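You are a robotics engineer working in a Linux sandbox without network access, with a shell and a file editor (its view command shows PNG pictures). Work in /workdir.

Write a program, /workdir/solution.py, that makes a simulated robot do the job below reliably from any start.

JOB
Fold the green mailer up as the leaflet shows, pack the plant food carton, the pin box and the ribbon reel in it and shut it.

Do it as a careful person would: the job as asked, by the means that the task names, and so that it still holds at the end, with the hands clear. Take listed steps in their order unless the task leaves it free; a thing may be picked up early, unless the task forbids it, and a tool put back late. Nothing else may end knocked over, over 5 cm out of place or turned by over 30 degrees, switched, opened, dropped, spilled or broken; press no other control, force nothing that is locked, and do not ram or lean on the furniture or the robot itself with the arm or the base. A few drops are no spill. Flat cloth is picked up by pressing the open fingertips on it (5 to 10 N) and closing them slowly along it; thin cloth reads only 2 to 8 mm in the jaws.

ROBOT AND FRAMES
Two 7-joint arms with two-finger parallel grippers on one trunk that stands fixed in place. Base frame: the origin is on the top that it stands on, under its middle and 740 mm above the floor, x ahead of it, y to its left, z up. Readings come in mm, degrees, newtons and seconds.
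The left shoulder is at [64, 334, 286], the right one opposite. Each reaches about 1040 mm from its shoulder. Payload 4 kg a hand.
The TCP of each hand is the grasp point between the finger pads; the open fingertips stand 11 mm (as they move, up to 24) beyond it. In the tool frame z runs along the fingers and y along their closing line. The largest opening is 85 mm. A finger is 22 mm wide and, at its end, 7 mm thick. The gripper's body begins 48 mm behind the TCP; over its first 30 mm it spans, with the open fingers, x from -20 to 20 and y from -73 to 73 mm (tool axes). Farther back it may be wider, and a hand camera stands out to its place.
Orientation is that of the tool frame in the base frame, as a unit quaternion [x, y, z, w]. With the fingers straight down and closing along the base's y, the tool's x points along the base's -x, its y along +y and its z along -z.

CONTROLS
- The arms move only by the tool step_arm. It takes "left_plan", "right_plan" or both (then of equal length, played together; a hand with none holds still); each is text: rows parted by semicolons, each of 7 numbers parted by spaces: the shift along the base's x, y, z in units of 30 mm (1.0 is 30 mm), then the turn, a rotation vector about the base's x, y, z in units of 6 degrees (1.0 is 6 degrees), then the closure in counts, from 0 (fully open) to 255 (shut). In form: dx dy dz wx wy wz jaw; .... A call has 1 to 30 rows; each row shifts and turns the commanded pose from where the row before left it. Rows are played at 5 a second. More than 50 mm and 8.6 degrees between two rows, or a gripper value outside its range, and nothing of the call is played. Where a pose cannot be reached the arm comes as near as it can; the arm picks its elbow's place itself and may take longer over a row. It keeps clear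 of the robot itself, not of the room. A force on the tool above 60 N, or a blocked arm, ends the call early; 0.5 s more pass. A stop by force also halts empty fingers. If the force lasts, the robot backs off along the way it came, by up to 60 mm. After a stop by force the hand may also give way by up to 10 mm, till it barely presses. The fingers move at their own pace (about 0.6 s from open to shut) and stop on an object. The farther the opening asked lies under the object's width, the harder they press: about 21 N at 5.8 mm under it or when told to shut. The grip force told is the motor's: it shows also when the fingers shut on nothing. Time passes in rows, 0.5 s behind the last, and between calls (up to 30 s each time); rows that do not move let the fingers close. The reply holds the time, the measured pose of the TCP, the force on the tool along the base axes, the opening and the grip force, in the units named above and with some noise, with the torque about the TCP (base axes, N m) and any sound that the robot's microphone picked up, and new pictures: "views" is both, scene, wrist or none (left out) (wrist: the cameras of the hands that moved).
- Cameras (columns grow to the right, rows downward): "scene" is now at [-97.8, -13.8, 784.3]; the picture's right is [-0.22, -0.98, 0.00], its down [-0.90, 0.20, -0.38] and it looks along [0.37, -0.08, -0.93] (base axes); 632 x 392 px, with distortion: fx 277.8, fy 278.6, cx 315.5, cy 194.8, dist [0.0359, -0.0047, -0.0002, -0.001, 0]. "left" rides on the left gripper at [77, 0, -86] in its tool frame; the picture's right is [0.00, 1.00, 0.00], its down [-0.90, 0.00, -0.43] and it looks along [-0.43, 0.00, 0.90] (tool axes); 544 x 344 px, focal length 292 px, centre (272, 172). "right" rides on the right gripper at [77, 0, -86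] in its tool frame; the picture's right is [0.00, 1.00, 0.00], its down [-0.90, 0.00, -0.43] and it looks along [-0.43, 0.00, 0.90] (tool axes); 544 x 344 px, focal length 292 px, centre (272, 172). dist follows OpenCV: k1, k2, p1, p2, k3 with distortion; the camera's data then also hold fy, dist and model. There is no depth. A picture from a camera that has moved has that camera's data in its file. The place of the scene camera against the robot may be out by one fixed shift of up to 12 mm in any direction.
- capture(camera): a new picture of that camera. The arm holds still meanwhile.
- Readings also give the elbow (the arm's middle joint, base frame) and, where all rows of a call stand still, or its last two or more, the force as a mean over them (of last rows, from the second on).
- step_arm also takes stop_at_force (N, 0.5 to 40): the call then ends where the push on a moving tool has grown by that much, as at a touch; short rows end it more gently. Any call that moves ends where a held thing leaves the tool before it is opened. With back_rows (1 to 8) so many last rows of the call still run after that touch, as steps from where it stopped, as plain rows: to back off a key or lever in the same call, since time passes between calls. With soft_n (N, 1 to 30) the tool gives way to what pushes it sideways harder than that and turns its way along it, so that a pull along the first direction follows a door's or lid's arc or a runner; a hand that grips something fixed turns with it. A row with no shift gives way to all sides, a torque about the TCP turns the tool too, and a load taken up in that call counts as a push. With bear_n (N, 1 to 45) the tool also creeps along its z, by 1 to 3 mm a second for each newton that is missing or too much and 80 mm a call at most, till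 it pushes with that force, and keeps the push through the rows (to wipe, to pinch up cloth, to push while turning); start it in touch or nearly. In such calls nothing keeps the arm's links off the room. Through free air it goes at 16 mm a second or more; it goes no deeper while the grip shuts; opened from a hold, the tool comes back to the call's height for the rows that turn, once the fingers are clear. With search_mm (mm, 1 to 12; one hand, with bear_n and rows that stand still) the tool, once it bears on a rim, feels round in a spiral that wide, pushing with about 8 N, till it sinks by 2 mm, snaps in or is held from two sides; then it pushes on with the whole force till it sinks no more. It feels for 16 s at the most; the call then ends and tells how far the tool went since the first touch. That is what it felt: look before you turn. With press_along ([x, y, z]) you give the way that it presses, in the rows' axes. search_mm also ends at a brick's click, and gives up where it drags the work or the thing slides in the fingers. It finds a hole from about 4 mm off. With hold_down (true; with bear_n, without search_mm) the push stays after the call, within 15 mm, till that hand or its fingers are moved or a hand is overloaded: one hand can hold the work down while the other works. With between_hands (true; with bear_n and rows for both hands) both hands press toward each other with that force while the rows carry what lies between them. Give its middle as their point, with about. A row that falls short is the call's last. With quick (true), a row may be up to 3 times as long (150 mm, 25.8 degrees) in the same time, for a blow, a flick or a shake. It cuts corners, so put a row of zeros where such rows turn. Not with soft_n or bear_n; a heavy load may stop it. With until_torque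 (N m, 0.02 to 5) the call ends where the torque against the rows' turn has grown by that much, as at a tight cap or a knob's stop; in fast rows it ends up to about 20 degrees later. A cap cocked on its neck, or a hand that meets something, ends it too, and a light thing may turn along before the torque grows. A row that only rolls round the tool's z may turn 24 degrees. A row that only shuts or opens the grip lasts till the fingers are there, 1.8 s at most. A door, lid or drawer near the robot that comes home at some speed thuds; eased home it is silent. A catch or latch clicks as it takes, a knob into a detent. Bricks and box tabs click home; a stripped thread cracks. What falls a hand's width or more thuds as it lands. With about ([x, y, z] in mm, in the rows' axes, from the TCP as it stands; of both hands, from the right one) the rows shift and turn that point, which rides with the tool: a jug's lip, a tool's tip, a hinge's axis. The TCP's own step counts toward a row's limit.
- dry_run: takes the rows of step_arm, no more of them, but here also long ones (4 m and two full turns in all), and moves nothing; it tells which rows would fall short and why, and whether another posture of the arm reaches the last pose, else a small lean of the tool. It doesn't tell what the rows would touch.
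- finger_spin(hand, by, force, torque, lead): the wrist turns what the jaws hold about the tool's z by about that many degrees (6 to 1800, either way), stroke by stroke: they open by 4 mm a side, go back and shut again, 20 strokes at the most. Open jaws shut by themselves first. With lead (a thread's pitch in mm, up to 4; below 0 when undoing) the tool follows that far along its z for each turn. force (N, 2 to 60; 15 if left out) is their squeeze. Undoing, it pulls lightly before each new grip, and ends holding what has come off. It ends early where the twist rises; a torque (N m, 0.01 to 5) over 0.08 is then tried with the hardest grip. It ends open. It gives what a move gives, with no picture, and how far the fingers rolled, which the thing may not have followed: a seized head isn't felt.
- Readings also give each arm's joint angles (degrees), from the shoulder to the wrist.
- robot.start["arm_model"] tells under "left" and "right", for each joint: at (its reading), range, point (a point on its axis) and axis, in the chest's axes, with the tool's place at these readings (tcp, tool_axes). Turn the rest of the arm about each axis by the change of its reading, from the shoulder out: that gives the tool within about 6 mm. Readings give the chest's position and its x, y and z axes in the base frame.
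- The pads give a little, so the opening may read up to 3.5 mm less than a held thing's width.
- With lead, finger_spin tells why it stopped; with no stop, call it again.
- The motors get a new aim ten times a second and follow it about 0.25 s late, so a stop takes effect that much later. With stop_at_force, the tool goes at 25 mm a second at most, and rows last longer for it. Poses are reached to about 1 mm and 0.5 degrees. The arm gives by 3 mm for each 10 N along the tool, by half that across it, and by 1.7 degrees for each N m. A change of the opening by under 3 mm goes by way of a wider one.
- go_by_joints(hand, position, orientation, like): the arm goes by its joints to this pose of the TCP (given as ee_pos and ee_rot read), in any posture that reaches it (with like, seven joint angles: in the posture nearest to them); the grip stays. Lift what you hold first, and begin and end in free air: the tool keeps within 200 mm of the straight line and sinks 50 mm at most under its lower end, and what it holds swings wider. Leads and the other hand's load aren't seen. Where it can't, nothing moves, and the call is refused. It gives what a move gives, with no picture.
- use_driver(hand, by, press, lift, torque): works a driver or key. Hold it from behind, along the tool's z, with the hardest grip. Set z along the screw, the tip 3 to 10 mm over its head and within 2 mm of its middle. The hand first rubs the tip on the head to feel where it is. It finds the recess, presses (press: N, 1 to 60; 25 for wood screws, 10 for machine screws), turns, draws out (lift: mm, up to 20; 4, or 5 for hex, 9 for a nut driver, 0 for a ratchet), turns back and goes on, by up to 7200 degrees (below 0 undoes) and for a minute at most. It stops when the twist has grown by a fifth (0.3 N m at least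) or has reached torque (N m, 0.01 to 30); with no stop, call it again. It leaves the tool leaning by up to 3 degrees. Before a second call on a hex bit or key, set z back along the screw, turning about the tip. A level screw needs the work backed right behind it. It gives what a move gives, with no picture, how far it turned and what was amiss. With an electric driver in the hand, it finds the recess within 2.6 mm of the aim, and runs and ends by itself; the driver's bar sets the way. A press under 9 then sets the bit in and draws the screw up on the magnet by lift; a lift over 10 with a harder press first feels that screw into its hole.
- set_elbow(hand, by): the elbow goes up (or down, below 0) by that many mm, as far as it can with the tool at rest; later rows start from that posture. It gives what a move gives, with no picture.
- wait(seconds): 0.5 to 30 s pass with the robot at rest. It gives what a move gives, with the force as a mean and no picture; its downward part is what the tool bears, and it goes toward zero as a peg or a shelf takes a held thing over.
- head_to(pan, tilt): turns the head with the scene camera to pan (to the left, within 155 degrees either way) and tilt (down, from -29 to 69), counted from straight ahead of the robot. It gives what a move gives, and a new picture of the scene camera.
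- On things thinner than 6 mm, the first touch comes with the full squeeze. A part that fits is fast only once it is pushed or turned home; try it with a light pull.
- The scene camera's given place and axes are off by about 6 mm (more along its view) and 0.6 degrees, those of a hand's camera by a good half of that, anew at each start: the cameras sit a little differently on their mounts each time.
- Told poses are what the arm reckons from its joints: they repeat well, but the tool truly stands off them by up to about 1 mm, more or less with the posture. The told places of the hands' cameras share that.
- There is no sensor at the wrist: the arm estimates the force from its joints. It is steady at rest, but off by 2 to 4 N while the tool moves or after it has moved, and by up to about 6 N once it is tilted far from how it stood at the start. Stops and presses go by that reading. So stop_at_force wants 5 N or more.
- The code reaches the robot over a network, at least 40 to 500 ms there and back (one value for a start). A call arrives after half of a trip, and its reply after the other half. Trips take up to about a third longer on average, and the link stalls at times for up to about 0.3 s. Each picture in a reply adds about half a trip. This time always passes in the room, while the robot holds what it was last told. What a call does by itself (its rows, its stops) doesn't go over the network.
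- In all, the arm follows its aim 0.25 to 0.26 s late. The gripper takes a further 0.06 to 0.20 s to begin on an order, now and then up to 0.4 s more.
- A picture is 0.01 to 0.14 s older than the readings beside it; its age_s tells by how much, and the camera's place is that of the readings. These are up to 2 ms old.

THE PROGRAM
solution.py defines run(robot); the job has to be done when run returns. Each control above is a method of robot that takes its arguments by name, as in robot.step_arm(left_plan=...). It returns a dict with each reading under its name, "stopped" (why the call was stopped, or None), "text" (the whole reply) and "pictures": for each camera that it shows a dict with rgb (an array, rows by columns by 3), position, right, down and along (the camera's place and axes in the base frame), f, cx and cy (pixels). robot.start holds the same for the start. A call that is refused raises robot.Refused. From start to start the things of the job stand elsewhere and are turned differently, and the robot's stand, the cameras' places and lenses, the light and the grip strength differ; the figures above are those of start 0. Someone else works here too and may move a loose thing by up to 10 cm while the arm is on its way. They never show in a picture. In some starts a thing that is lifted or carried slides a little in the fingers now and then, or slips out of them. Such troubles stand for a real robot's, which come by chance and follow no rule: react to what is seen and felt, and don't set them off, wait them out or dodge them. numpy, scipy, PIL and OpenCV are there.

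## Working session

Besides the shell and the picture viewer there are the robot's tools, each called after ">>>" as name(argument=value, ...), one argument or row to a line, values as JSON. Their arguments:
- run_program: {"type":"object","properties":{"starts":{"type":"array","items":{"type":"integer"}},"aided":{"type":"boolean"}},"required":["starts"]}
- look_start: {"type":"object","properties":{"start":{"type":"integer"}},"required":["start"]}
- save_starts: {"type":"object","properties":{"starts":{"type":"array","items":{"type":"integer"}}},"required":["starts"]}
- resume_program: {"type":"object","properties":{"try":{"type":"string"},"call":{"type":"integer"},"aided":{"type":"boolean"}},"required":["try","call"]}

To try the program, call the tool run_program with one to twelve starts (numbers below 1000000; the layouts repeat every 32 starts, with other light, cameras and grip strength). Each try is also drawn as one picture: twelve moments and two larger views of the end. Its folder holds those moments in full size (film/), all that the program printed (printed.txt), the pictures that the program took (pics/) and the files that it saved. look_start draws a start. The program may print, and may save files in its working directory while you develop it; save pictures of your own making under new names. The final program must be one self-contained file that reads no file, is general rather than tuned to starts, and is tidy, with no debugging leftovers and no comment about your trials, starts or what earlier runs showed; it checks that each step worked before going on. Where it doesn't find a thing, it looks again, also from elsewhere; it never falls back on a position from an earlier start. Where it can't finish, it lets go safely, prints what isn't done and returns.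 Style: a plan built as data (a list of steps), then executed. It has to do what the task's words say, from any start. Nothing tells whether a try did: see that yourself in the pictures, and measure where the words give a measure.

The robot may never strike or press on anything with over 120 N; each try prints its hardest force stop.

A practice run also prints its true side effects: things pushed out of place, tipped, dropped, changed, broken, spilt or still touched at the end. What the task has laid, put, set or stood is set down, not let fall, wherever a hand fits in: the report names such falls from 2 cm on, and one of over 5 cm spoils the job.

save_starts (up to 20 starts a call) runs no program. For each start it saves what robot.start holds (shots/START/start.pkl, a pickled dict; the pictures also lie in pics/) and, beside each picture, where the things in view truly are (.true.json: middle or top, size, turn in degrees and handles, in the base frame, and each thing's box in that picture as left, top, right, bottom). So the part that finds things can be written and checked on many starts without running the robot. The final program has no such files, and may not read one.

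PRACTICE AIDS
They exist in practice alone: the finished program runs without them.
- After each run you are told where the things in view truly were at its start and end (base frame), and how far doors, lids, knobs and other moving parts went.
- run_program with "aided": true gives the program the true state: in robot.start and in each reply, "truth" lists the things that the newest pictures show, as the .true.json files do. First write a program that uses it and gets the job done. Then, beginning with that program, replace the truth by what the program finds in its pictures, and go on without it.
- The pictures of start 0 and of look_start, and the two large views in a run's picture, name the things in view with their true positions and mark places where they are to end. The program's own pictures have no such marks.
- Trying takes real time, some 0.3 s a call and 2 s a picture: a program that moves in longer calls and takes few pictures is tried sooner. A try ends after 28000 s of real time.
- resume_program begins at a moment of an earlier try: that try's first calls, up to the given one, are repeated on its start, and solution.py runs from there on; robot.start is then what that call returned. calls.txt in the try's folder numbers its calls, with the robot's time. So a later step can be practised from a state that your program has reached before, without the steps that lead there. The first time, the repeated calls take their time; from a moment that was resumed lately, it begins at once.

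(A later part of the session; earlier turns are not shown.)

View /tmp/a.png

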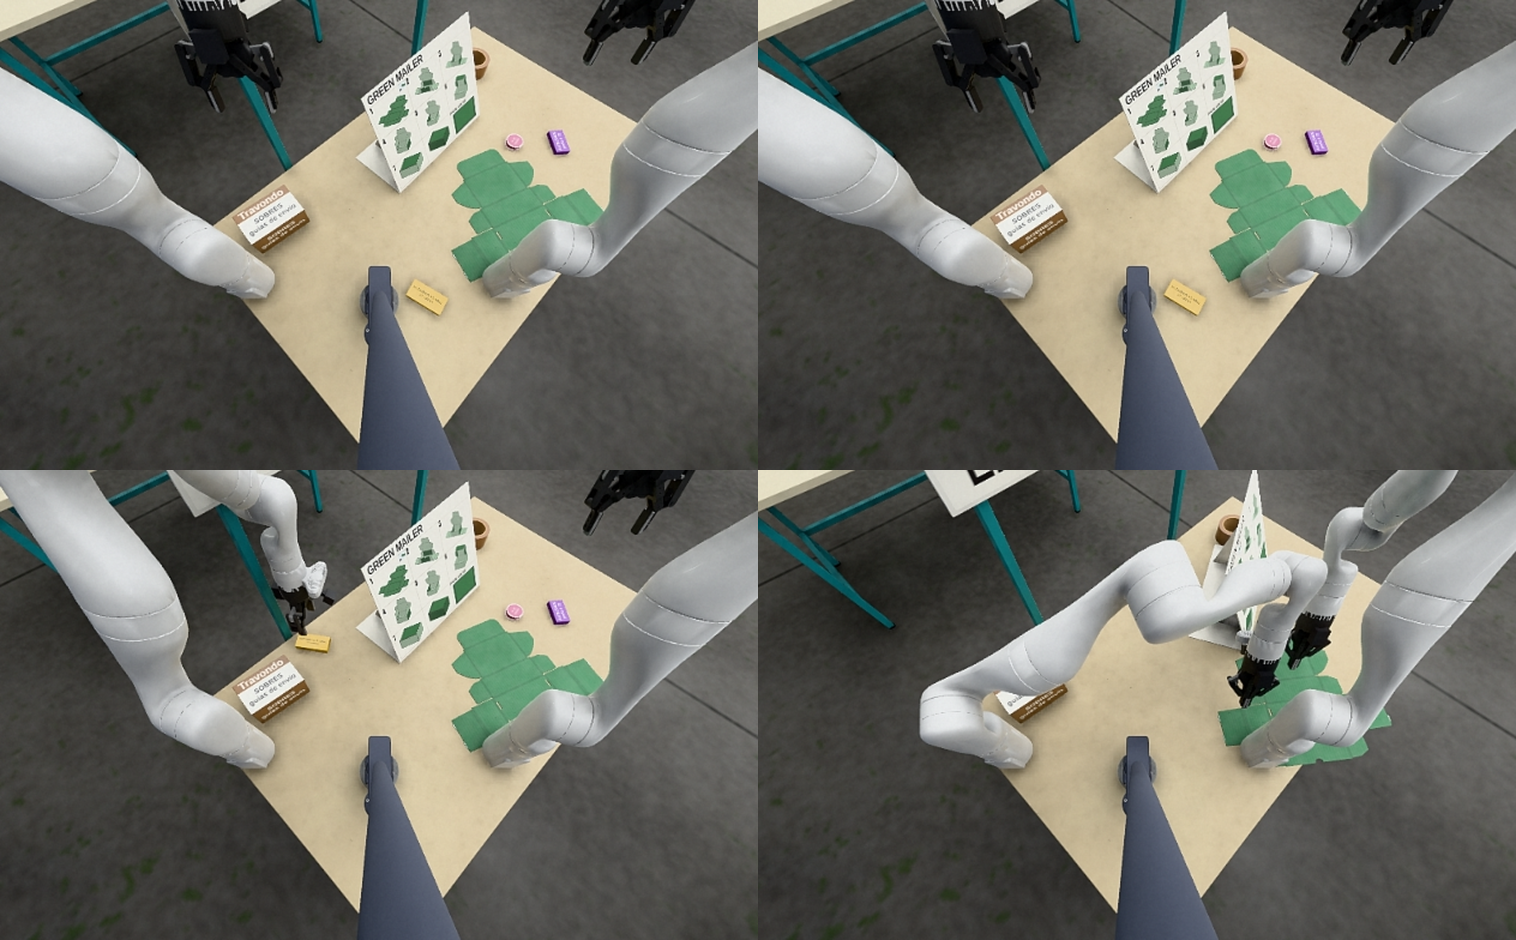

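```bash
cd /workdir && wc -l my/src/*.py && cat my/src/g_job.py
```

```text
  140 my/src/a_base.py
  239 my/src/b_arm.py
  161 my/src/c_model.py
  240 my/src/d_vision.py
  278 my/src/e_moves.py
  224 my/src/f_room.py
  728 my/src/g_job.py
 2010 total
# ---------------------------------------------------------------- holds and work places

Hold = namedtuple("Hold", "ways force least_grip")

HOLDS = {(name, s): hold for s in HAND for name, hold in {
    "floor corner": Hold(holding_down(66 * s, 32, 3 if s > 0 else 8, 60), 36, 0),
    "floor": Hold(holding_down(23 * s, 0, 12, 50), 36, 0),
    "back ear": Hold(taking_back_ear(s), 0, 1),
    "raised ear": Hold(taking_raised_ear(s), 30, 1),
    "wall": Hold(taking_side_wall(s, -5), 0, 5),
    "wall's end": Hold(taking_side_wall(s, -25), 0, 5),
    "wall's top": Hold(leaning_on_side_wall(s), 22, 0)}.items()}

SIDE_WALL = {s: [part(s, name) for name in ("outer wall", "wall top", "inner wall")] for s in HAND}
SIDE_SHAPES = [(0, 0, 10), (0, 0, 30), (25, 0, 40), (50, 0, 40), (50, 42, 41), (52, 40, 65), (90, 88, 92)]
LOCKED_SIDE = {"front ear": 90, "back ear": 90, "outer wall": 89.7, "wall top": 87, "inner wall": 92}
EARS_IN = {"front wall": 86, **{name: 90 for name in PANELS if "ear" in name}}
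ONE_SIDE_IN = {**EARS_IN, "back wall": 84, **dict.fromkeys(SIDE_WALL[1], 90)}
OPEN_BOX = {**ONE_SIDE_IN, **dict.fromkeys(SIDE_WALL[-1], 90)}


def creasing(s):
    wall, ear, front = inner_wall_flap(s), back_ear_flap(s), front_wall_flap(s)
    strokes = [feeling_edge(wall), feeling_edge(ear), HOLDS["floor corner", s].ways]
    if s < 0:
        strokes += [feeling_edge(front), *bending_over(front, front_wall_flap(s, 72, 15), 153, 1)]
    return joined(strokes, sweeping_front_ear(s), bending_over(ear, back_ear_flap(s, 68, 8), 162, 1))


# A work place: where it is best, the shapes that the mailer takes there, and what the hands
# do there. The lid can only rise in the gap between the mast and an arm's pedestal.
Station = namedtuple("Station", "nominal shapes work")

STATIONS = {
    "middle": Station(vec(210, 0, 90), [{}], {s: creasing(s) for s in HAND}),
    "gap": Station(vec(308, -139, 90), [{**EARS_IN, "back wall": angle} for angle in (0, 8, 25, 45)],
                   {1: joined(raising_back_wall(1), raising_side(1), rolling_side_in(1)),
                    -1: HOLDS["floor", -1].ways + HOLDS["raised ear", -1].ways}),
    "packing": Station(vec(240, 32, 90), [ONE_SIDE_IN],
                       {1: joined(sweeping_wing(1), bending_tuck(1), shutting_lid(1)),
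                        -1: joined(raising_side(-1), rolling_side_in(-1), sweeping_wing(-1))})}

LEANS = (0, 10, -12, 20, -25, 30, 38)
Grasp = namedtuple("Grasp", "cost side lean bearing put")


# ---------------------------------------------------------------- basic skills

class Worker:
    """Knows where things are, and can look, travel, hold, pick and put."""

    def __init__(self, robot):
        self.rig = Rig(robot)
        self.mounts = {camera: np.zeros(6) for camera in ("scene", *HAND.values())}
        self.room = None
        self.mailer = Mailer()
        self.folding = None  # the creases that are being worked on, and the angles that they may have
        self.lying = {}     # good: its place on the bench
        self.holds = {}     # side: the name of its hold and the mailer's place as it took it
        self.loads = {}     # side: waypoints that put the good in that hand back
        self.refused = []   # (good, side, lean) of the grasps that the arm could not make

    # ---- looking

    def as_views(self, pictures):
        arms = np.vstack([self.rig.body(side) for side in HAND])
        return [View(camera, pictures[camera], mount, arms) for camera, mount in self.mounts.items() if camera in pictures]

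    def views(self, *cameras):
        return self.as_views({camera: self.rig.call("capture", camera=camera)["pictures"][camera]
                              for camera in cameras or self.mounts})

    def outlooks(self):
        """Views of the whole bench, from one place of the head and the hands after another."""
        for n, pan in enumerate((0, 35, -35)):
            self.go_aside(*HAND, skip=n)
            scene = self.as_views(self.rig.call("head_to", pan=pan, tilt=69)["pictures"])
            if pan:
                self.rig.call("head_to", pan=0, tilt=69)
            yield scene + self.views(*HAND.values())

    def locate_mailer(self, views):
        """Fit the mailer to the views; if it is not where it was, search for it round about."""
        here, elsewhere = deepcopy(self.mailer), deepcopy(self.mailer)
        fits = [(fit_mailer(here, views), here)]
        if fits[0][0] < 0.72:
            place, elsewhere.place = elsewhere.place, np.zeros(3)
            yaws = place[2] + np.arange(-40, 41, 4)
            elsewhere.place = search_colour(views, GREEN, elsewhere.surface(), place, 150, yaws)
            fits.append((fit_mailer(elsewhere, views, (22, 14, 10, 7, 5, 4, 3, 3)), elsewhere))
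        share, best = max(fits, key=lambda fit: fit[0])
        if share < 0.5:
            raise Trouble("the mailer does not look as it should")
        self.mailer = best

    def work_on(self, creases, options=range(-16, 125, 7)):
        self.folding = creases, list(options)

    def look(self, outlook=watching):
        """Look at the mailer from close by, with the hands that are free."""
        self.travel({side: outlook(side).at(self.mailer.place) for side in HAND if side not in self.holds})
        return self.read_mailer(self.views())

    def read_mailer(self, views):
        for _ in range(2):
            place = self.mailer.place
            if self.folding:
                choose_angles(self.mailer, views, *self.folding)
            self.locate_mailer(views)
            if Route.length(self.mailer.place - place) < 6:
                break
        return views

    def measure(self, crease):
        self.look()
        return self.mailer[crease]

    def find(self, goods):
        """Find where these goods lie on the bench."""
        missing = list(goods)
        for views in self.outlooks():
            places = {good: find_good(good, views, vec(200, 0), 800) for good in missing}
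            self.lying.update({good: place for good, place in places.items() if place is not None})
            missing = [good for good in missing if places[good] is None]
            if not missing:
                return
        raise Trouble(f"the {missing[0].name} is nowhere to be seen")

    # ---- moving

    def space(self, side, box=None, but=None, other_arm=None):
        things = [to_base(place, good.top()) for good, place in self.lying.items() if good != but]
        card = (box or self.mailer).surface()
        return Space(self.room, side, things + [card[card[:, 2] > 8]], other_arm)

    def travel(self, goals, pace=1.4):
        """Take the hands through free air to goals = {side: waypoint}: together if there is room
        for that, else in turn, if need be with one of them standing aside first."""
        goals = {side: goal for side, goal in goals.items() if goal.distance(self.rig.aim[side]) > 6}
        orders = list(itertools.permutations(goals.items()))
        if len(goals) == 2:
            paths = {side: self.space(side).flight(self.rig.aim[side], goal, self.rig.roll(side))[1]
                     for side, goal in goals.items()}
            if not self.rig.crowding(paths, pace):
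                return self.fly(paths, pace)
            orders += [((second[0], self.aside(second[0])), first, second) for first, second in orders]
        for path in min(map(self.flights, orders), key=lambda plan: plan[0])[1]:
            self.fly(path, pace)

    def fly(self, paths, pace):
        self.rig.move(paths, pace)
        for side in paths:
            self.rig.trim(side)
            self.rig.take_posture(side, Space(self.room, side).posture(self.rig.aim[side]))

    def flights(self, legs):
        """The cost and the paths of some legs = (side, goal) that are flown one after the other."""
        at = {side: (self.rig.aim[side], self.rig.roll(side), self.rig.body(side)) for side in HAND}
        total, paths = 0.0, []
        for side, goal in legs:
            cost, path = self.space(side, other_arm=at[-side][2]).flight(at[side][0], goal, at[side][1])
            at[side] = goal, 0.0, Arm(side, [goal]).balls()[0]
            total += cost + len(path)
            paths.append({side: path})
        return total, paths

    def aside(self, side, skip=0):
        ways = standing_aside(side)[skip:]
        return ways[Space(self.room, side).cost(ways).argmin()]

    def go_aside(self, *sides, skip=0):
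        self.travel({side: self.aside(side, skip) for side in sides})

    def arm_aside(self, side):
        return Arm(side, [self.aside(side)]).balls()[0]

    def follow(self, side, strokes):
        for stroke in strokes:
            self.rig.move({side: [way.at(self.mailer.place) for way in stroke]})

    def play(self, side, strokes):
        self.travel({side: strokes[0][0].at(self.mailer.place)})
        self.follow(side, strokes)

    # ---- holding the mailer

    def take_hold(self, name, side):
        hold = HOLDS[name, side]
        above, near, *rest = (way.at(self.mailer.place) for way in hold.ways)
        self.travel({side: above})
        if not self.rig.move({side: [near]}, touch=20):
            raise Trouble(f"the fingers landed on the card above the {name}")
        self.rig.move({side: rest})
        self.holds[side] = name, self.mailer.place
        if hold.least_grip and self.rig.reading(side, "gripper_force") < 9:
            self.rig.move({side: [rest[-1].but(width=hold.least_grip + 10), rest[-1].but()]})
        if self.rig.reading(side, "grip_width") < hold.least_grip:
            self.let_go(side)
            raise Trouble(f"the fingers missed the {name}")

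    def let_go(self, side):
        name, place = self.holds.pop(side)
        self.rig.move({side: [way.but(rows=2).at(place) for way in HOLDS[name, side].ways[-2::-1]]})

    def keep_hold(self, wanted):
        """Hold the mailer as wanted = (name, side) says, or not at all."""
        for side, (name, place) in list(self.holds.items()):
            tip = HOLDS[name, side].ways[-1].tip
            if (name, side) != wanted or norm(to_base(place, tip) - to_base(self.mailer.place, tip)) > 12:
                self.let_go(side)
                self.look()
        if wanted:
            if not self.holds:
                self.take_hold(*wanted)
            if HOLDS[wanted].force:
                self.rig.press(wanted[1], HOLDS[wanted].force)

    # ---- picking and putting

    def best_grasp(self, good, place, put, box=None):
        """The easiest way to take a good; put(side, lean) gives the cost and the waypoints of putting it down."""
        options, spaces = [], {side: self.space(side, box, good, self.arm_aside(-side)) for side in HAND}
        for side, lean in itertools.product(HAND, LEANS):
            cost, ways = put(side, lean)
            cost += sum(20 / (1 + abs(lean - other) / 8) for *which, other in self.refused if which == [good, side])
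            for heading in place[2] + np.arange(0, 360, 30 if good.is_round else 180):
                reach = reaching_for(gripping(good, lean).at(vec(*place[:2], heading)))
                effort = abs(lean) / 50 + norm(reach[-1].tip - SHOULDER[side]) / 500
                options.append(Grasp(cost + spaces[side].cost(reach).max() + effort, side, lean, heading, ways))
        carried = []
        for grasp in sorted(options, key=lambda grasp: grasp.cost)[:5]:
            lifted = gripping(good, grasp.lean).at(vec(*place[:2], grasp.bearing)).shifted(z=25)
            amiss = spaces[grasp.side].flight(lifted, grasp.put[0])[0]
            carried.append(grasp._replace(cost=grasp.cost + amiss / 4))
            if amiss < 2:
                break
        return min(carried, key=lambda grasp: grasp.cost)

    def pick(self, good, choose):
        """Take a good from the bench; choose(good) gives the grasp for where it lies. Gives that grasp."""
        glares = False
        for _ in range(6):
            place, grasp = self.lying[good], choose(good)
            grip = self.close_in(good, grasp, glares)
            if grip:
                self.close_on(good, grasp.side, grip)
                return grasp
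            if good not in self.lying:
                self.find([good])
                glares = not good.has_moved(place, self.lying[good], 9)
        raise Trouble(f"the hand could not get at the {good.name}")

    def close_in(self, good, grasp, glares):
        """Bring the open hand down to a good, looking at it from above and again from close by.
        Gives the grip, or None if the good has gone elsewhere or the arm cannot make this grasp."""
        side, place, hold = grasp.side, self.lying[good], gripping(good, grasp.lean)
        grip = hold.at(vec(*place[:2], grasp.bearing))
        self.go_aside(-side)
        if not self.can_carry(side, grip, grasp.put):
            self.refused.append((good, side, grasp.lean))
            return None
        self.travel({side: reaching_for(grip)[0]})
        if not self.is_still_there(good, side, 20, glares):
            return None
        grip = hold.at(vec(*self.lying[good][:2], grasp.bearing + good.turn_between(place, self.lying[good])))
        above, *lower, _ = reaching_for(grip)
        self.rig.move({side: lower})
        if not self.is_still_there(good, side, 7, glares):
            self.rig.move({side: [above]})
            return None
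        return grip

    def is_still_there(self, good, side, leeway, glares=False):
        """Look at a good with one hand's camera and note where it lies. If it does not show, its place
        is forgotten, unless it glares: then it was seen there from afar though not from close by."""
        place = self.lying[good]
        seen = find_good(good, self.views(HAND[side]), place, 140)
        if seen is None:
            if not glares:
                del self.lying[good]
            return glares
        self.lying[good] = seen
        return not good.has_moved(place, seen, leeway)

    def can_carry(self, side, grip, put):
        """Whether the robot itself finds the whole way to a grip and on to setting down within reach."""
        space, reach = self.space(side, other_arm=self.rig.body(-side)), reaching_for(grip)
        there = space.flight(self.rig.aim[side], reach[0], self.rig.roll(side))[1]
        onward = space.flight(grip.shifted(z=25), put[0])[1]
        return self.rig.can_reach(side, [there, reach, onward, put])

    def close_on(self, good, side, grip):
        down = reaching_for(grip)[-1]
        if not self.rig.move({side: [down]}, touch=9) and self.rig.aim[side].tip[2] > down.tip[2] + 4:
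            raise Trouble(f"a finger landed on the {good.name}")
        around = grip.but(width=good.width + 3, squeeze=False, rows=2)
        self.rig.move({side: [around, grip.but(rows=2), grip.shifted(z=25, rows=2)]})
        self.loads[side] = [grip.shifted(z=z) for z in (60, 25, 12, -1)]
< truncated lines 308-447 >
...king_grasp(good, self.lying[good], box).cost > 4:
                self.park(good)
        return min(map(self.room_round, GOODS)) > 20 - 7 * self.attempt

    def room_round(self, good):
        """How far a good lies from where the work is done."""
        return on_plan(self.busy, to_base(self.lying[good], good.rim()[0])).min()

    def park(self, good):
        grasp = self.transfer(good, self.parking_grasp)
        self.rig.move({grasp.side: reaching_for(grasp.put[-1])[:1]})
        self.lying[good] = place_under(grasp.put[-1], gripping(good, grasp.lean))
        if not self.is_still_there(good, grasp.side, 25):
            self.find([good])

    def parking_grasp(self, good):
        """A grasp that takes a good to the nearest free spot from which it is easy to pack."""
        place, radius = self.lying[good], good.length / 2 + 6
        box = Mailer(self.stations["packing"], OPEN_BOX)
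        crowded = (shortfall(self.busy, radius + 35) + shortfall(self.room.clear, radius + 50)
                   + 3 * shortfall(self.room.within, radius + 12)
                   + sum(shortfall(norm(GROUND[..., :2] - other_place[:2]), radius + other.length / 2 + 40)
                         for other, other_place in self.lying.items() if other != good))
        reach = np.min([norm((GROUND - shoulder)[..., :2]) for shoulder in SHOULDER.values()], axis=0)
        trouble = (crowded + 0.1 * (shortfall(reach, 275) + shortfall(520, reach)) + shortfall(GROUND[..., 0], 60)
                   + norm(GROUND[..., :2] - place[:2]) / 60)[::3, ::3]
        options = []
        for cell in np.argsort(trouble, axis=None)[:12]:
            spot = GROUND[::3, ::3].reshape(-1, 3)[cell]
            grasp = self.best_grasp(good, place, partial(self.way_to_park, good, spot))
            later = self.packing_grasp(good, place_under(grasp.put[-1], gripping(good, grasp.lean)), box)
            options.append(grasp._replace(cost=grasp.cost + later.cost + trouble.flat[cell]))
            if max(grasp.cost, later.cost) < 4:
                break
        return min(options, key=lambda grasp: grasp.cost)

    def way_to_park(self, good, spot, side, lean):
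        grips = [gripping(good, lean).at(vec(*spot[:2], heading)) for heading in range(0, 360, 20)]
        space = self.space(side, None, good, self.arm_aside(-side))
        costs = space.cost(joined(map(reaching_for, grips))).reshape(len(grips), -1).max(axis=1)
        costs -= [0.2 * grip.axes[:, 0] @ unit(spot - SHOULDER[side]) for grip in grips]
        return costs.min(), [grips[costs.argmin()].shifted(z=z) for z in (32, 16, 12, -1)]

    def slide_blank(self):
        """Drag the flat blank with two fingertips till it lies before the robot, lid toward it."""
        goal = self.stations["middle"]
        self.locate_mailer(self.views("scene"))
        for strokes in range(14):
            if Route.length(Route.centred(self.mailer.place) - Route.centred(goal)) < 10 + strokes / 2:
                return self.study_blank()
            spaces = {side: self.space(side) for side in HAND}
            options = []
            for stop in self.route.stops(self.mailer.place)[::2]:
                amiss, paths = drag_stroke(spaces, self.mailer.place, stop)
                options.append((amiss + 3 * len(options), paths))
                if amiss < 4:
                    break
            self.drag(min(options, key=lambda option: option[0])[1])
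            views = self.views("scene")
            self.mailer.place = search_colour(views, GREEN, BLANK.face_point, self.mailer.place, 260,
                                              self.mailer.place[2] + np.arange(-72, 73, 4))
            self.locate_mailer(views)
        return False

    def drag(self, paths):
        rows = 1 + int(max(norm(ways[1].tip - ways[0].tip) for ways in paths.values()) / 4.5)
        self.travel({side: ways[0].shifted(z=45) for side, ways in paths.items()})
        self.rig.move({side: [ways[0].shifted(z=12), ways[0].shifted(z=-4, rows=3)]
                       + [way.shifted(z=-4, rows=rows) for way in ways[1:]]
                       + [ways[-1].shifted(z=-4), ways[-1].shifted(z=60)] for side, ways in paths.items()})

    def study_blank(self):
        """See the blank with the hands turned two ways, which tells how the cameras sit on them."""
        self.station = "middle"
        self.mailer.place[2] %= 360
        views = []
        for roll in (70, 0):
            self.travel({side: watching(side, roll).at(self.mailer.place) for side in HAND})
            views += self.views()
        return fit_mailer(self.mailer, views, calibrate=True) > 0.7

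    # ---- folding

    def lift(self, side, flap, push, top=62):
        self.play(side, [feeling_edge(flap)])
        tip = self.rig.measured(side).seen_from(self.mailer.place).tip
        felt = (tip - flap.hinge) @ flap.out - extent(flap.axes, flap.out)
        radius = np.clip(felt, flap.length - 3, flap.length + 3) - push - self.attempt
        self.follow(side, [lifting_edge(flap, radius, top)])

    def bend(self, side, crease, flap, push, strokes):
        self.work_on([crease])
        if self.mailer[crease] < 20:
            self.lift(side, flap, push)
            self.follow(side, strokes)
        else:
            self.play(side, [[strokes[0][0].shifted(z=40)]] + strokes)
        return self.measure(crease)

    def fold_front_wall(self, side):
        for s in HAND:
            self.mailer.expect(part(s, "front ear"), -6, 10)
        flap = front_wall_flap(side)
        return self.bend(side, "front wall", flap, 8, bending_over(flap, front_wall_flap(side, 72, 15), 153, 7)) > 76

    def fold_front_ear(self, side):
        self.work_on(["front wall", part(side, "front ear")], itertools.product(range(58, 95, 9), range(-10, 115, 12)))
        self.play(side, sweeping_front_ear(side))
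        return self.measure(part(side, "front ear")) > 72

    def right_front_wall(self, side):
        self.work_on(["front wall"], range(55, 125, 7))
        self.play(side, righting_front_wall(side, 2.5 * self.attempt))
        return self.measure("front wall") > 84 - self.attempt

    def crease_inner_wall(self, side):
        self.work_on([part(side, "inner wall")])
        self.lift(side, inner_wall_flap(side), 4, 70)
        top = self.rig.aim[side].seen_from(self.mailer.place)
        self.follow(side, [[top.shifted(6 * side, 0, 10), top.shifted(10 * side, 0, 40)]])
        return self.measure(part(side, "inner wall")) > 19

    def fold_back_ear(self, side):
        flap = back_ear_flap(side)
        return self.bend(side, part(side, "back ear"), flap, 4, bending_over(flap, back_ear_flap(side, 68, 8), 162, 3)) > 78

    def carry(self, name, side, station):
        """Take the mailer by an ear or a wall and slide it to a work place."""
        self.station, goal = station, self.stations[station]
        self.go_aside(-side)
        self.take_hold(name, side)
        grip = self.rig.aim[side].seen_from(self.mailer.place)
        try:
            self.rig.move({side: [grip.at(place) for place in np.linspace(self.mailer.place, goal, 5)[1:]]}, 0.6)
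        finally:
            self.mailer.place = place_under(self.rig.aim[side], grip)
            self.holds[side] = name, self.mailer.place
            self.let_go(side)
        self.look()
        return Route.length(self.mailer.place - goal) < 9 + 2 * self.attempt

    def raise_back_wall(self, side):
        """One hand pushes the wall up and keeps it there till the other has taken its far ear."""
        self.work_on(["back wall"], (0, 15, 30, 45, 84))
        self.play(side, raising_back_wall(side, max(self.mailer["back wall"], 0) if self.attempt else 0))
        self.mailer.expect("lid", 0, 4)
        self.read_mailer(self.views())
        self.work_on(["back wall"], range(0, 100, 7))
        if self.mailer["back wall"] < 60:
            raise Trouble("the back wall did not come up")
        del self.holds[-side]
        self.follow(-side, leaving_floor(-side))
        self.take_hold("raised ear", -side)
        pusher = self.rig.aim[side].seen_from(self.mailer.place)
        self.follow(side, [[pusher.shifted(0, -8, 30), pusher.shifted(100 * side, -30, 70)]])
        self.rig.press(-side, HOLDS["raised ear", -side].force)
        return self.measure("back wall") > 80

    def fold_side(self, side):
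        """Roll the side wall in over the ears; its two tabs click into the floor."""
        outer, _, inner = creases = SIDE_WALL[side]
        if self.mailer[outer] < 12 and self.mailer[inner] < 19 and not self.crease_inner_wall(side):
            return False
        if self.mailer[outer] < 80:
            self.work_on(creases, SIDE_SHAPES)
            raising = raising_side if self.mailer[outer] < 40 else raising_sprung_side
            self.play(side, raising(side) + rolling_side_in(side))
            self.rig.pinch_lightly(side, 11.2, 10)      # squeezed harder, the layers cannot slide
            self.follow(side, pushing_side_home(side, self.rig.aim[side].width))
            self.look()
        if self.mailer[outer] < 80 or not self.seat_sides(side) or self.rig.clicks < 2:
            return False
        for name, angle in LOCKED_SIDE.items():
            self.mailer.expect(part(side, name), angle, 0.5)
        return True

    def seat_sides(self, *sides):
        """Press on the top of rolled side walls, which pushes their tabs right home."""
        for side in sides:
            self.work_on(SIDE_WALL[side], SIDE_SHAPES)
            down, up = seating_side(side)
            self.play(side, [down])
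            self.rig.press(side, 40)
            self.follow(side, [up])
            self.look()
        return all(self.mailer[SIDE_WALL[side][0]] >= 80 for side in sides)

    # ---- packing

    def packing_grasp(self, good, place=None, box=None):
        def way_in(side, lean):
            path = [way.at(box.place) for way in lowering_in(good, lean)]
            x, y, _ = to_local(box.place, vec(*place[:2], 0))
            over_the_lid, clears_the_rim = side * x < 100 and y > 60, 0 <= lean <= 20 + good.level / 1.8
            return spaces[side].cost(path).max() + 12 * over_the_lid if clears_the_rim else np.inf, path

        box, place = box or self.mailer, self.lying[good] if place is None else place
        spaces = {side: Space(self.room, side, (), self.arm_aside(-side)) for side in HAND}
        return self.best_grasp(good, place, way_in, box)

    def pack(self, good):
        """Lay a good on the stack in the middle of the box."""
        if good not in self.lying:
            if self.is_packed(good):
                return True
            self.find([good])
        if self.packing_grasp(good).cost > 10:
            self.park(good)
        self.transfer(good, self.packing_grasp)
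        return self.is_packed(good)

    def is_packed(self, good):
        views = self.look()
        inside = np.mgrid[-70:71:5, -42:43:4, 0:1].reshape(3, -1).T + UP * (good.level + good.HEIGHT)
        shows = [view.label_at(to_base(self.mailer.place, inside)) == good.colour for view in views[1:]]
        return np.any(shows, axis=0).mean() * 140 * 84 > 0.3 * good.length * good.width

    # ---- shutting

    def lid_point(self, distance):
        """Where the lid stands (mailer's frame) at this distance from its hinge."""
        rotations, shifts = self.mailer.frames()
        lid = INDEX["lid"]
        return to_local(self.mailer.place, rotations[lid] @ (BLANK.hinges[lid] + vec(0, distance, 0)) + shifts[lid])

    def fold_wing(self, side):
        wing = part(side, "wing")
        self.work_on([wing])
        self.play(side, sweeping_wing(side, self.lid_point(52)[1], self.mailer[wing] < 30))
        return self.measure(wing) > 88 - 2 * self.attempt

    def fold_tuck(self, side):
        self.work_on(["lid", "tuck"], itertools.product(range(-12, 13, 6), range(0, 80, 10)))
        lean = self.mailer["back wall"] + self.mailer["lid"] - 90
        self.play(side, bending_tuck(side, self.lid_point(0)[1], lean))
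        return self.measure("tuck") > 28

    def shut_lid(self, side):
        shut = 180 - self.mailer["back wall"]
        self.work_on(["lid", "tuck"], [(shut - ajar, 86) for ajar in (0, *range(16, 100, 7))]
                     + [(shut, tuck_outside) for tuck_outside in range(30, 70, 12)])
        if self.mailer["lid"] < 70:
            self.play(side, shutting_lid(side))
        self.play(side, pressing_lid(side))
        self.let_go(-side)
        self.look(lambda s: watching(s) if s == side else watching_from_aside(s))
        return self.mailer["lid"] > shut - 10 and self.mailer["tuck"] > 75

    def stand_clear(self):
        if self.room:
            self.go_aside(*(side for side in HAND if side not in self.loads))
        return True


Step = namedtuple("Step", "title hold action arguments", defaults=((),))

PLAN = [
    Step("look the bench over", None, Job.survey),
    Step("make room on the bench", None, Job.clear_bench),
    Step("slide the blank to the middle", None, Job.slide_blank),
    Step("fold the front wall up", ("floor corner", 1), Job.fold_front_wall, [-1]),
    Step("fold the first front ear in", ("floor corner", 1), Job.fold_front_ear, [-1]),
    Step("crease the first inner wall", ("floor corner", 1), Job.crease_inner_wall, [-1]),
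    Step("fold the first back ear in", ("floor corner", 1), Job.fold_back_ear, [-1]),
    Step("fold the second front ear in", ("floor corner", -1), Job.fold_front_ear, [1]),
    Step("set the front wall upright", ("floor corner", -1), Job.right_front_wall, [1]),
    Step("crease the second inner wall", ("floor corner", -1), Job.crease_inner_wall, [1]),
    Step("fold the second back ear in", ("floor corner", -1), Job.fold_back_ear, [1]),
    Step("slide the lid out from under the mast", None, Job.carry, ["back ear", 1, "gap"]),
    Step("fold the back wall up", ("floor", -1), Job.raise_back_wall, [1]),
    Step("roll the first side wall in", ("raised ear", -1), Job.fold_side, [1]),
    Step("slide the box to the middle", None, Job.carry, ["wall", 1, "packing"]),
    Step("roll the second side wall in", ("wall", 1), Job.fold_side, [-1]),
    *(Step(f"pack the {good.name}", None, Job.pack, [good]) for good in GOODS),
    Step("fold the first wing in", ("wall's end", 1), Job.fold_wing, [-1]),
    Step("fold the second wing in", ("wall's end", -1), Job.fold_wing, [1]),
    Step("press the side walls home", None, Job.seat_sides, [1, -1]),
    Step("fold the tuck flap", ("wall's top", -1), Job.fold_tuck, [1]),
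    Step("shut the lid", ("wall's top", -1), Job.shut_lid, [1]),
    Step("take the hands away", None, Job.stand_clear),
]


def run(robot):
    job = Job(robot)
    for n, step in enumerate(PLAN):
        if not job.accomplish(step):
            job.give_up()
            print("Not done:", "; ".join(step.title for step in PLAN[n:]))
            return
    print("The mailer is folded, packed and shut.")
```

```bash
cd /workdir && cat my/src/f_room.py
```

```text
# ---------------------------------------------------------------- the bench, and ways about it

CELL = 10
GROUND = np.moveaxis(np.mgrid[-500:1200:CELL, -1000:1000:CELL, 0:1][..., 0], 0, -1).astype(float)


def on_plan(plan, points):
    """What a plan of the ground says at these points."""
    cells = np.rint((points[..., :2] - GROUND[0, 0, :2]) / CELL)
    return plan[tuple(np.moveaxis(np.clip(cells, 0, np.array(plan.shape) - 1).astype(int), -1, 0))]


def distance_plan(mask):
    """How far each cell lies from a region (below 0: within it)."""
    if not mask.any():
        return np.full(mask.shape, 1e3)
    outside, inside = ndimage.distance_transform_edt(~mask), ndimage.distance_transform_edt(mask)
    return CELL * np.where(mask, 0.5 - inside, outside - 0.5)


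def convex(mask):
    outline = cv2.convexHull(cv2.findNonZero(np.uint8(mask)))
    return cv2.fillConvexPoly(np.zeros(mask.shape, np.uint8), outline, 1) > 0


class Room:
    """The bench top, the things on it that are not part of the job, and the frame behind them."""

    def __init__(self, views, blank_place):
        labels = np.array([np.where(view.hidden(GROUND, 20, PEDESTALS), UNKNOWN, view.label_at(GROUND))
                           for view in views])
        bare = ndimage.binary_opening((labels == TABLE).any(axis=0), iterations=2)
        pieces = ndimage.label(bare)[0]
        if not bare[norm(GROUND) < 700].any():
            raise Trouble("the bench is not in view")
        top = convex(np.isin(pieces, pieces[bare & (norm(GROUND) < 700)]))
        near = norm(GROUND[..., :2] - blank_place[:2]) < 330
        bare[near] |= BLANK.margin(to_local(blank_place, GROUND[near])) > -12
        other = (labels == CLUTTER).any(axis=0) & top & ~bare
        pieces, count = ndimage.label(ndimage.binary_dilation(other, iterations=12, mask=top & ~bare))
        height = np.zeros(top.shape)
        for piece in (other & (pieces == n + 1) for n in range(count)):
            if piece.sum() > 40 and distance_plan(convex(piece)).min() < -20:
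                height = np.maximum(height, self.heights(convex(piece) & ~bare, blank_place))
        self.within, self.clear = -distance_plan(top), distance_plan(height > 0)
        self.points = np.vstack([GROUND[height > z] + UP * z for z in range(0, 280, 14)])
        self.back = self.back_edge(top, height > 0)

    @staticmethod
    def heights(piece, blank_place):
        """A large thing is taken for a board that leans back from its edge that faces the blank."""
        if piece.sum() < 400:
            return 100.0 * piece
        corners = cv2.approxPolyDP(cv2.convexHull(np.float32(GROUND[piece][:, :2])), 15, True)[:, 0]
        ends = np.stack([corners, np.roll(corners, -1, axis=0)], axis=1)
        first, last = ends[np.linalg.det(ends - blank_place[:2]).argmin()]
        along, depth, _ = np.moveaxis(to_local(vec(*first, bearing(*(last - first)[::-1])), GROUND), -1, 0)
        beyond_ends = np.maximum(-along, along - norm(last - first))
        board = (depth > 0) & (depth < 210) & (beyond_ends < 8 + depth / 8)
        return np.clip(10 + 1.35 * depth, 10, 280) * (piece | board)

    @staticmethod
    def back_edge(top, taken):
        """The outward normal and the offset of the long edge at which the other things stand."""
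        corners = cv2.boxPoints(cv2.minAreaRect(np.float32(GROUND[top][:, :2])))
        normal = unit(vec(*min(corners[1] - corners[0], corners[2] - corners[1], key=norm), 0))
        if not taken.any():
            return normal, np.inf
        normal *= np.sign(normal @ (GROUND[taken].mean(axis=0) - GROUND[top].mean(axis=0)))
        return normal, (GROUND[top] @ normal).max()


class Space:
    """What one arm has to keep clear of: the room, some more points, and the other arm's balls."""

    def __init__(self, room, side, things=(), other_arm=None):
        self.room, self.side, self.other_arm = room, side, other_arm
        self.tree = cKDTree(np.vstack([room.points, *things]))

    def cost(self, ways):
        """For each waypoint: nought if the arm can be there, else by how much it cannot."""
        arm = Arm(self.side, ways)
        balls = arm.balls()
        centres, radii = balls[..., :3], balls[..., 3]
        normal, offset = self.room.back
        free = np.minimum(self.tree.query(centres, distance_upper_bound=70)[0], offset - 10 - centres @ normal)
        strain, free = arm.strain(), (free - radii).min(axis=1)
        cost = strain + 10 * shortfall(8, strain) + shortfall(free, 8) + 4 * shortfall(free, -4)
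        return cost if self.other_arm is None else cost + shortfall(gap(balls, self.other_arm), 15)

    def posture(self, way):
        """Joint angles for a waypoint: the elbow up, or turned a little away from a frame that is near."""
        arm, shoulder = Arm(self.side, [way]), SHOULDER[self.side]
        normal, offset = self.room.back
        if offset - arm.elbow[0] @ normal < 260:
            away = 12 * np.sign(np.cross(normal, arm.wrist[0] - shoulder)[2])
            arm = Arm(self.side, [way], shoulder + about_z(away) @ (arm.elbow[0] - shoulder))
        return arm.joints()[0]

    def flight(self, start, goal, roll=0.0):
        """The cost and the waypoints of the clearest of some arcs round the shoulder from one
        waypoint to another; roll is about how far the wrist is wound up at the start."""
        first, last = to_polar(self.side, start), to_polar(self.side, goal)
        first[5] = roll + wrap(first[5] - roll)
        part = np.linspace(0, 1, 3 + int(max(norm(goal.tip - start.tip) / 45, abs(last[5] - first[5]) / 16)))
        paths = []
        for lift, pull in itertools.product((-1000, 0, 60, 130, 220), (0, -70, 70)):
            polar = first + part[:, None] * (last - first)
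            polar[:, 1] += pull * np.sin(np.pi * part)
            polar[:, 2] = np.maximum(polar[:, 2], max(first[2], last[2]) + lift)
            rising, sinking = (np.linspace(a, b, int(abs(b[2] - a[2]) / 45 + 0.99) + 1)[1:]
                               for a, b in ((first, polar[0]), (polar[-1], last)))
            polar = np.vstack([rising, polar[1:], sinking])
            widths = np.linspace(start.width, goal.width, len(polar))
            paths.append([from_polar(self.side, row, goal.but(width=width)) for row, width in zip(polar, widths)])
        return min(((self.cost(path).sum(), path) for path in paths), key=lambda option: option[0] + len(option[1]))


def best_place(room, nominal, card, work):
    """The place near a nominal one that has room for these points of the card and for
    work = {side: waypoints}, with the bench under every fingertip that goes down to it."""
    spaces = {side: Space(room, side) for side in work}
    low = np.array([way.tip for ways in work.values() for way in ways if way.tip[2] < 6] + [np.zeros(3)])

    def cost(place):
        points = to_base(place, card)
        raised = np.c_[points, np.where(points[:, 2] > 15, 0, -1e3)]
        return (sum(spaces[side].cost([way.at(place) for way in ways]).max() for side, ways in work.items())
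                + shortfall(on_plan(room.clear, points), 10).max() + 3 * shortfall(gap(raised, TRUNK), 12)
                + 2 * shortfall(on_plan(room.within, to_base(place, low)), 5).max()
                + 0.1 * norm((place - nominal) * vec(1, 1, 3)))

    def improved(place):
        steps = [vec(*step) * vec(1, 1, 0.4) for step in itertools.product((0, -1, 1), repeat=3)]
        for size in (32, 32, 16, 16, 8, 8, 4):
            place = min((place + size * step for step in steps), key=cost)
        return place

    best = improved(nominal) if cost(nominal) else nominal
    if cost(best) > 20:
        best = min(best, *(improved(nominal + vec(0, 0, yaw)) for yaw in (-22, 22)), key=cost)
    return best


class Route:
    """The best ways to slide the flat blank to a goal, from everywhere on a grid."""

    MIDDLE = vec(0, 52, 0)
    OUTLINE = BLANK.edge_point[BLANK.edge_is_cut][::3]
    STEP = vec(20, 20, 15)

    def __init__(self, room, goal):
        self.room = room
        grid = np.moveaxis(np.mgrid[-9:20, -32:33, 0:24], 0, -1)
        self.nodes = self.centred(goal) + grid.reshape(-1, 3) * self.STEP
        index = np.arange(len(self.nodes)).reshape(grid.shape[:3])
        toll = np.concatenate([self.toll(nodes) for nodes in np.array_split(self.nodes, 20)])
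        tails = np.concatenate([np.roll(index, step, (0, 1, 2)).ravel()
                                for step in list(itertools.product((-1, 0, 1), repeat=3))[:13]])
        heads = np.tile(index.ravel(), 13)
        weights = self.length(self.nodes[heads] - self.nodes[tails]) * (2 + toll[heads] + toll[tails])
        self.onward = dijkstra(sparse.csr_matrix((weights, (heads, tails))), False, index[9, 32, 0], True)[1]

    @classmethod
    def centred(cls, place, sign=1):
        """The place of the blank's middle; with sign -1, the other way round."""
        return vec(*to_base(place, sign * cls.MIDDLE)[:2], place[2])

    @staticmethod
    def length(change):
        return np.hypot(norm(change[..., :2]), 3.5 * wrap(change[..., 2]))

    def toll(self, nodes):
        turned = (self.OUTLINE - self.MIDDLE) @ turn(nodes[:, 2:] * UP).transpose(0, 2, 1)
        return (0.3 * shortfall(on_plan(self.room.clear, nodes[:, None] + turned), 25).max(axis=1)
                + 0.05 * shortfall(np.minimum(on_plan(self.room.within, nodes) - 30, nodes[:, 0]), 130))

    def onward_from(self, place):
        """The places of the blank from here to the goal."""
        node, path = self.length(self.nodes - self.centred(place)).argmin(), []
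        while node >= 0:
            path.append(self.centred(self.nodes[node], -1))
            node = self.onward[node]
        return path

    def stops(self, place):
        """The places on the way that one straight stroke can reach, the farthest first."""
        here, nodes = self.centred(place), np.array([self.centred(stop) for stop in self.onward_from(place)])
        nodes[:, 2] = here[2] + wrap(nodes[:, 2] - here[2])
        allowed = np.maximum.accumulate(self.toll(np.vstack([here, nodes])))[1:] + 2
        return [self.centred(node, -1) for n, node in enumerate(nodes) if n == min(1, len(nodes) - 1) or (
            n > 1 and self.length(node - here) < 185 and self.toll(np.linspace(here, node, 6)).max() < allowed[n])][::-1]


def drag_stroke(spaces, place, goal):
    """Paths for two fingertips that drag the blank to a goal, and what is amiss with them.
    The tips slip on the card, so they have to shift and turn farther than it does."""
    axes = turn([0, 25, 0]) @ hanging(0)
    spots = BLANK.face_point[BLANK.margin(BLANK.face_point) > 18]
    pairs = np.random.default_rng(0).choice(spots, (6000, 2))
    pairs = pairs[(abs(norm(pairs[:, 0] - pairs[:, 1]) - 215) < 60)
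                  & (to_base(goal, pairs[:, 0] - pairs[:, 1])[:, 1] > goal[1])]
    start, end = to_base(place, pairs), to_base(goal, pairs)
    middle = start.mean(axis=1, keepdims=True)
    parts = np.linspace(0, 1, 5)
    tips = np.array([middle + part / 0.8 * (end.mean(axis=1, keepdims=True) - middle)
                     + (start - middle) @ about_z(part / 0.55 * (goal[2] - place[2])).T for part in parts])
    tips[..., 2] = 3 + extent(axes, UP)
    amiss = sum(shortfall(BLANK.margin(to_local(place + part * (goal - place), at.reshape(-1, 3))), 20)
                for part, at in zip(parts, tips)).reshape(-1, 2).sum(axis=1)
    amiss += shortfall(on_plan(spaces[1].room.within, tips), 15).max(axis=(0, 2))
    amiss += 0.2 * shortfall(tips[:, :, 0, 1] - tips[:, :, 1, 1], 110).max(axis=0)
    for n, side in enumerate(HAND):
        cells, cell = np.unique(np.rint(tips[:, :, n].reshape(-1, 3) / CELL), axis=0, return_inverse=True)
        amiss += spaces[side].cost([Way(tip, axes) for tip in cells * CELL])[cell].reshape(5, -1).max(axis=0)
    effort = 0.02 * norm(tips[-1] - tips[0]).max(axis=1) + 0.01 * norm(pairs.mean(axis=1) - Route.MIDDLE)
    options = []
    for pair in np.argsort(amiss + effort)[:150]:
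        paths = {side: [Way(tip, axes) for tip in tips[:, pair, n]] for n, side in enumerate(HAND)}
        crowding = shortfall(gap(*(Arm(side, paths[side]).balls() for side in HAND)), 12).max()
        options.append((amiss[pair] + crowding + effort[pair], amiss[pair] + crowding, paths))
    return min(options, key=lambda option: option[0])[1:]
```

```bash
cd /workdir && sed -n 305,450p my/src/g_job.py
```

```text
    def put(self, side, ways):
        """Set the load down along these waypoints, and go back along them."""
        if not self.rig.move({side: ways[2:]}, touch=22) and self.rig.aim[side].tip[2] > ways[-1].tip[2] + 12:
            raise Trouble("something is in the way of setting down")
        self.release(side, ways)

    def release(self, side, ways):
        width = min(float(self.rig.reading(side, "grip_width")) + 8, 85)
        self.rig.aim[side] = opened(self.rig.aim[side], width)
        del self.loads[side]
        self.rig.move({side: [self.rig.aim[side].but(rows=4)] + [opened(way, width) for way in ways[-2::-1]]}, 0.7)

    def transfer(self, good, choose):
        grasp = self.pick(good, choose)
        self.travel({grasp.side: grasp.put[0]}, 0.9)
        self.rig.move({grasp.side: grasp.put[1:2]}, 0.7)
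        self.check_load(good, grasp.side)
        self.put(grasp.side, grasp.put)
        return grasp

    def recover(self):
        """After a mishap: draw back the hands that hold nothing, and put back what is carried."""
        for side in HAND:
            width = float(self.rig.reading(side, "grip_width"))
            if width < 10:
                self.loads.pop(side, None)
            if side not in self.loads and side not in self.holds:
                self.rig.aim[side] = aim = opened(self.rig.aim[side], min(width + 10, 85))
                with suppress(Trouble):
                    self.rig.move({side: [aim.backed(3, rows=3), aim.backed(3 + shortfall(aim.tip[2], 140))]}, 0.5)
        for side in list(self.loads):
            self.put_back(side)

    def put_back(self, side):
        """Set a load down where it came from, or failing that, straight below the hand."""
        aim, ways = self.rig.aim[side], self.loads[side]
        try:
            self.rig.move({side: [aim.shifted(z=shortfall(aim.tip[2], 110))]}, 0.7)
            self.travel({side: ways[0]}, 0.9)
        except Trouble:
            aim = self.rig.aim[side]
            ways = [aim, aim.shifted(z=-aim.tip[2])]
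        self.rig.move({side: ways[1:]}, touch=12)
        self.release(side, ways)


# ---------------------------------------------------------------- the steps

class Job(Worker):
    """Each step does its work, looks at the outcome and gives whether it is good."""

    TRIES = 4

    def __init__(self, robot):
        super().__init__(robot)
        self.stations = {}      # name: place
        self.station = None     # the name of the one at which the mailer should be
        self.route = None
        self.busy = None        # a plan of how far each spot lies from where the work is done
        self.attempt = 0

    def accomplish(self, step):
        self.rig.clicks, self.folding, troubled = 0, None, False
        for self.attempt in range(self.TRIES):
            try:
                if troubled:
                    self.recover()
                    if self.station:
                        self.look()
                    troubled = False
                if self.station:
                    self.bring_back()
                self.keep_hold(step.hold)
                if step.action(self, *step.arguments):
                    self.mailer.doubt = np.minimum(self.mailer.doubt, 1.5)
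                    return True
            except Trouble as trouble:
                print(f"{step.title}: {trouble}")
                troubled = True
        return False

    def bring_back(self):
        """Return a mailer that has strayed from its work place, if it has something to take it by."""
        mailer = self.mailer
        if Route.length(mailer.place - self.stations[self.station]) < 35:
            return
        for name, is_there in (("wall", mailer[SIDE_WALL[1][-1]] > 80 and mailer["lid"] < 20),
                               ("back ear", mailer[part(1, "back ear")] > 75 and mailer["back wall"] < 15)):
            if is_there:
                self.keep_hold(None)
                self.carry(name, 1, self.station)

    def give_up(self):
        for action in (self.recover, self.recover, *(partial(self.let_go, side) for side in self.holds), self.stand_clear):
            with suppress(Trouble):
                action()

    # ---- getting ready

    def survey(self):
        first = self.as_views(self.rig.call("head_to", pan=0, tilt=69)["pictures"])
        self.room = Room(first, self.sight_blank(first))
        for views in self.outlooks():
            self.mailer = Mailer(self.sight_blank(views))
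            if fit_mailer(self.mailer, views, (30, 22, 14, 10, 7, 5, 4, 3, 3), calibrate=True) > 0.7:
                self.room = Room(views + first, self.mailer.place)
                self.lay_out_work()
                return True
        return False

    @staticmethod
    def sight_blank(views):
        return search_colour(views, GREEN, BLANK.face_point, vec(200, 0), 600, range(0, 360, 5))

    def lay_out_work(self):
        for name, station in STATIONS.items():
            card = np.vstack([Mailer(folds=folds).surface() for folds in station.shapes])
            self.stations[name] = best_place(self.room, station.nominal, card, station.work)
        self.route = Route(self.room, self.stations["middle"])
        spots = [Mailer(place).surface() for place in self.route.onward_from(self.mailer.place)]
        last = self.stations["middle"]
        for station, place in zip(STATIONS.values(), self.stations.values()):
            spots += [Mailer(between, station.shapes[0]).surface() for between in np.linspace(last, place, 8)]
            spots += [way.at(place).tip for ways in station.work.values() for way in ways if way.tip[2] < 40]
            last = place
        self.busy = cKDTree(np.vstack(spots)[:, :2]).query(GROUND[..., :2], distance_upper_bound=200)[0]

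    def clear_bench(self):
        """Put aside the goods that lie in the way, or that could not be reached once the box stands."""
        self.find(GOODS)
        box = Mailer(self.stations["packing"], OPEN_BOX)
        for good in sorted(GOODS, key=lambda good: -on_plan(self.busy, self.lying[good])):
            if self.room_round(good) < 30 or self.packing_grasp(good, self.lying[good], box).cost > 4:
                self.park(good)
        return min(map(self.room_round, GOODS)) > 20 - 7 * self.attempt

    def room_round(self, good):
        """How far a good lies from where the work is done."""
        return on_plan(self.busy, to_base(self.lying[good], good.rim()[0])).min()

    def park(self, good):
        grasp = self.transfer(good, self.parking_grasp)
        self.rig.move({grasp.side: reaching_for(grasp.put[-1])[:1]})
        self.lying[good] = place_under(grasp.put[-1], gripping(good, grasp.lean))
        if not self.is_still_there(good, grasp.side, 25):
```

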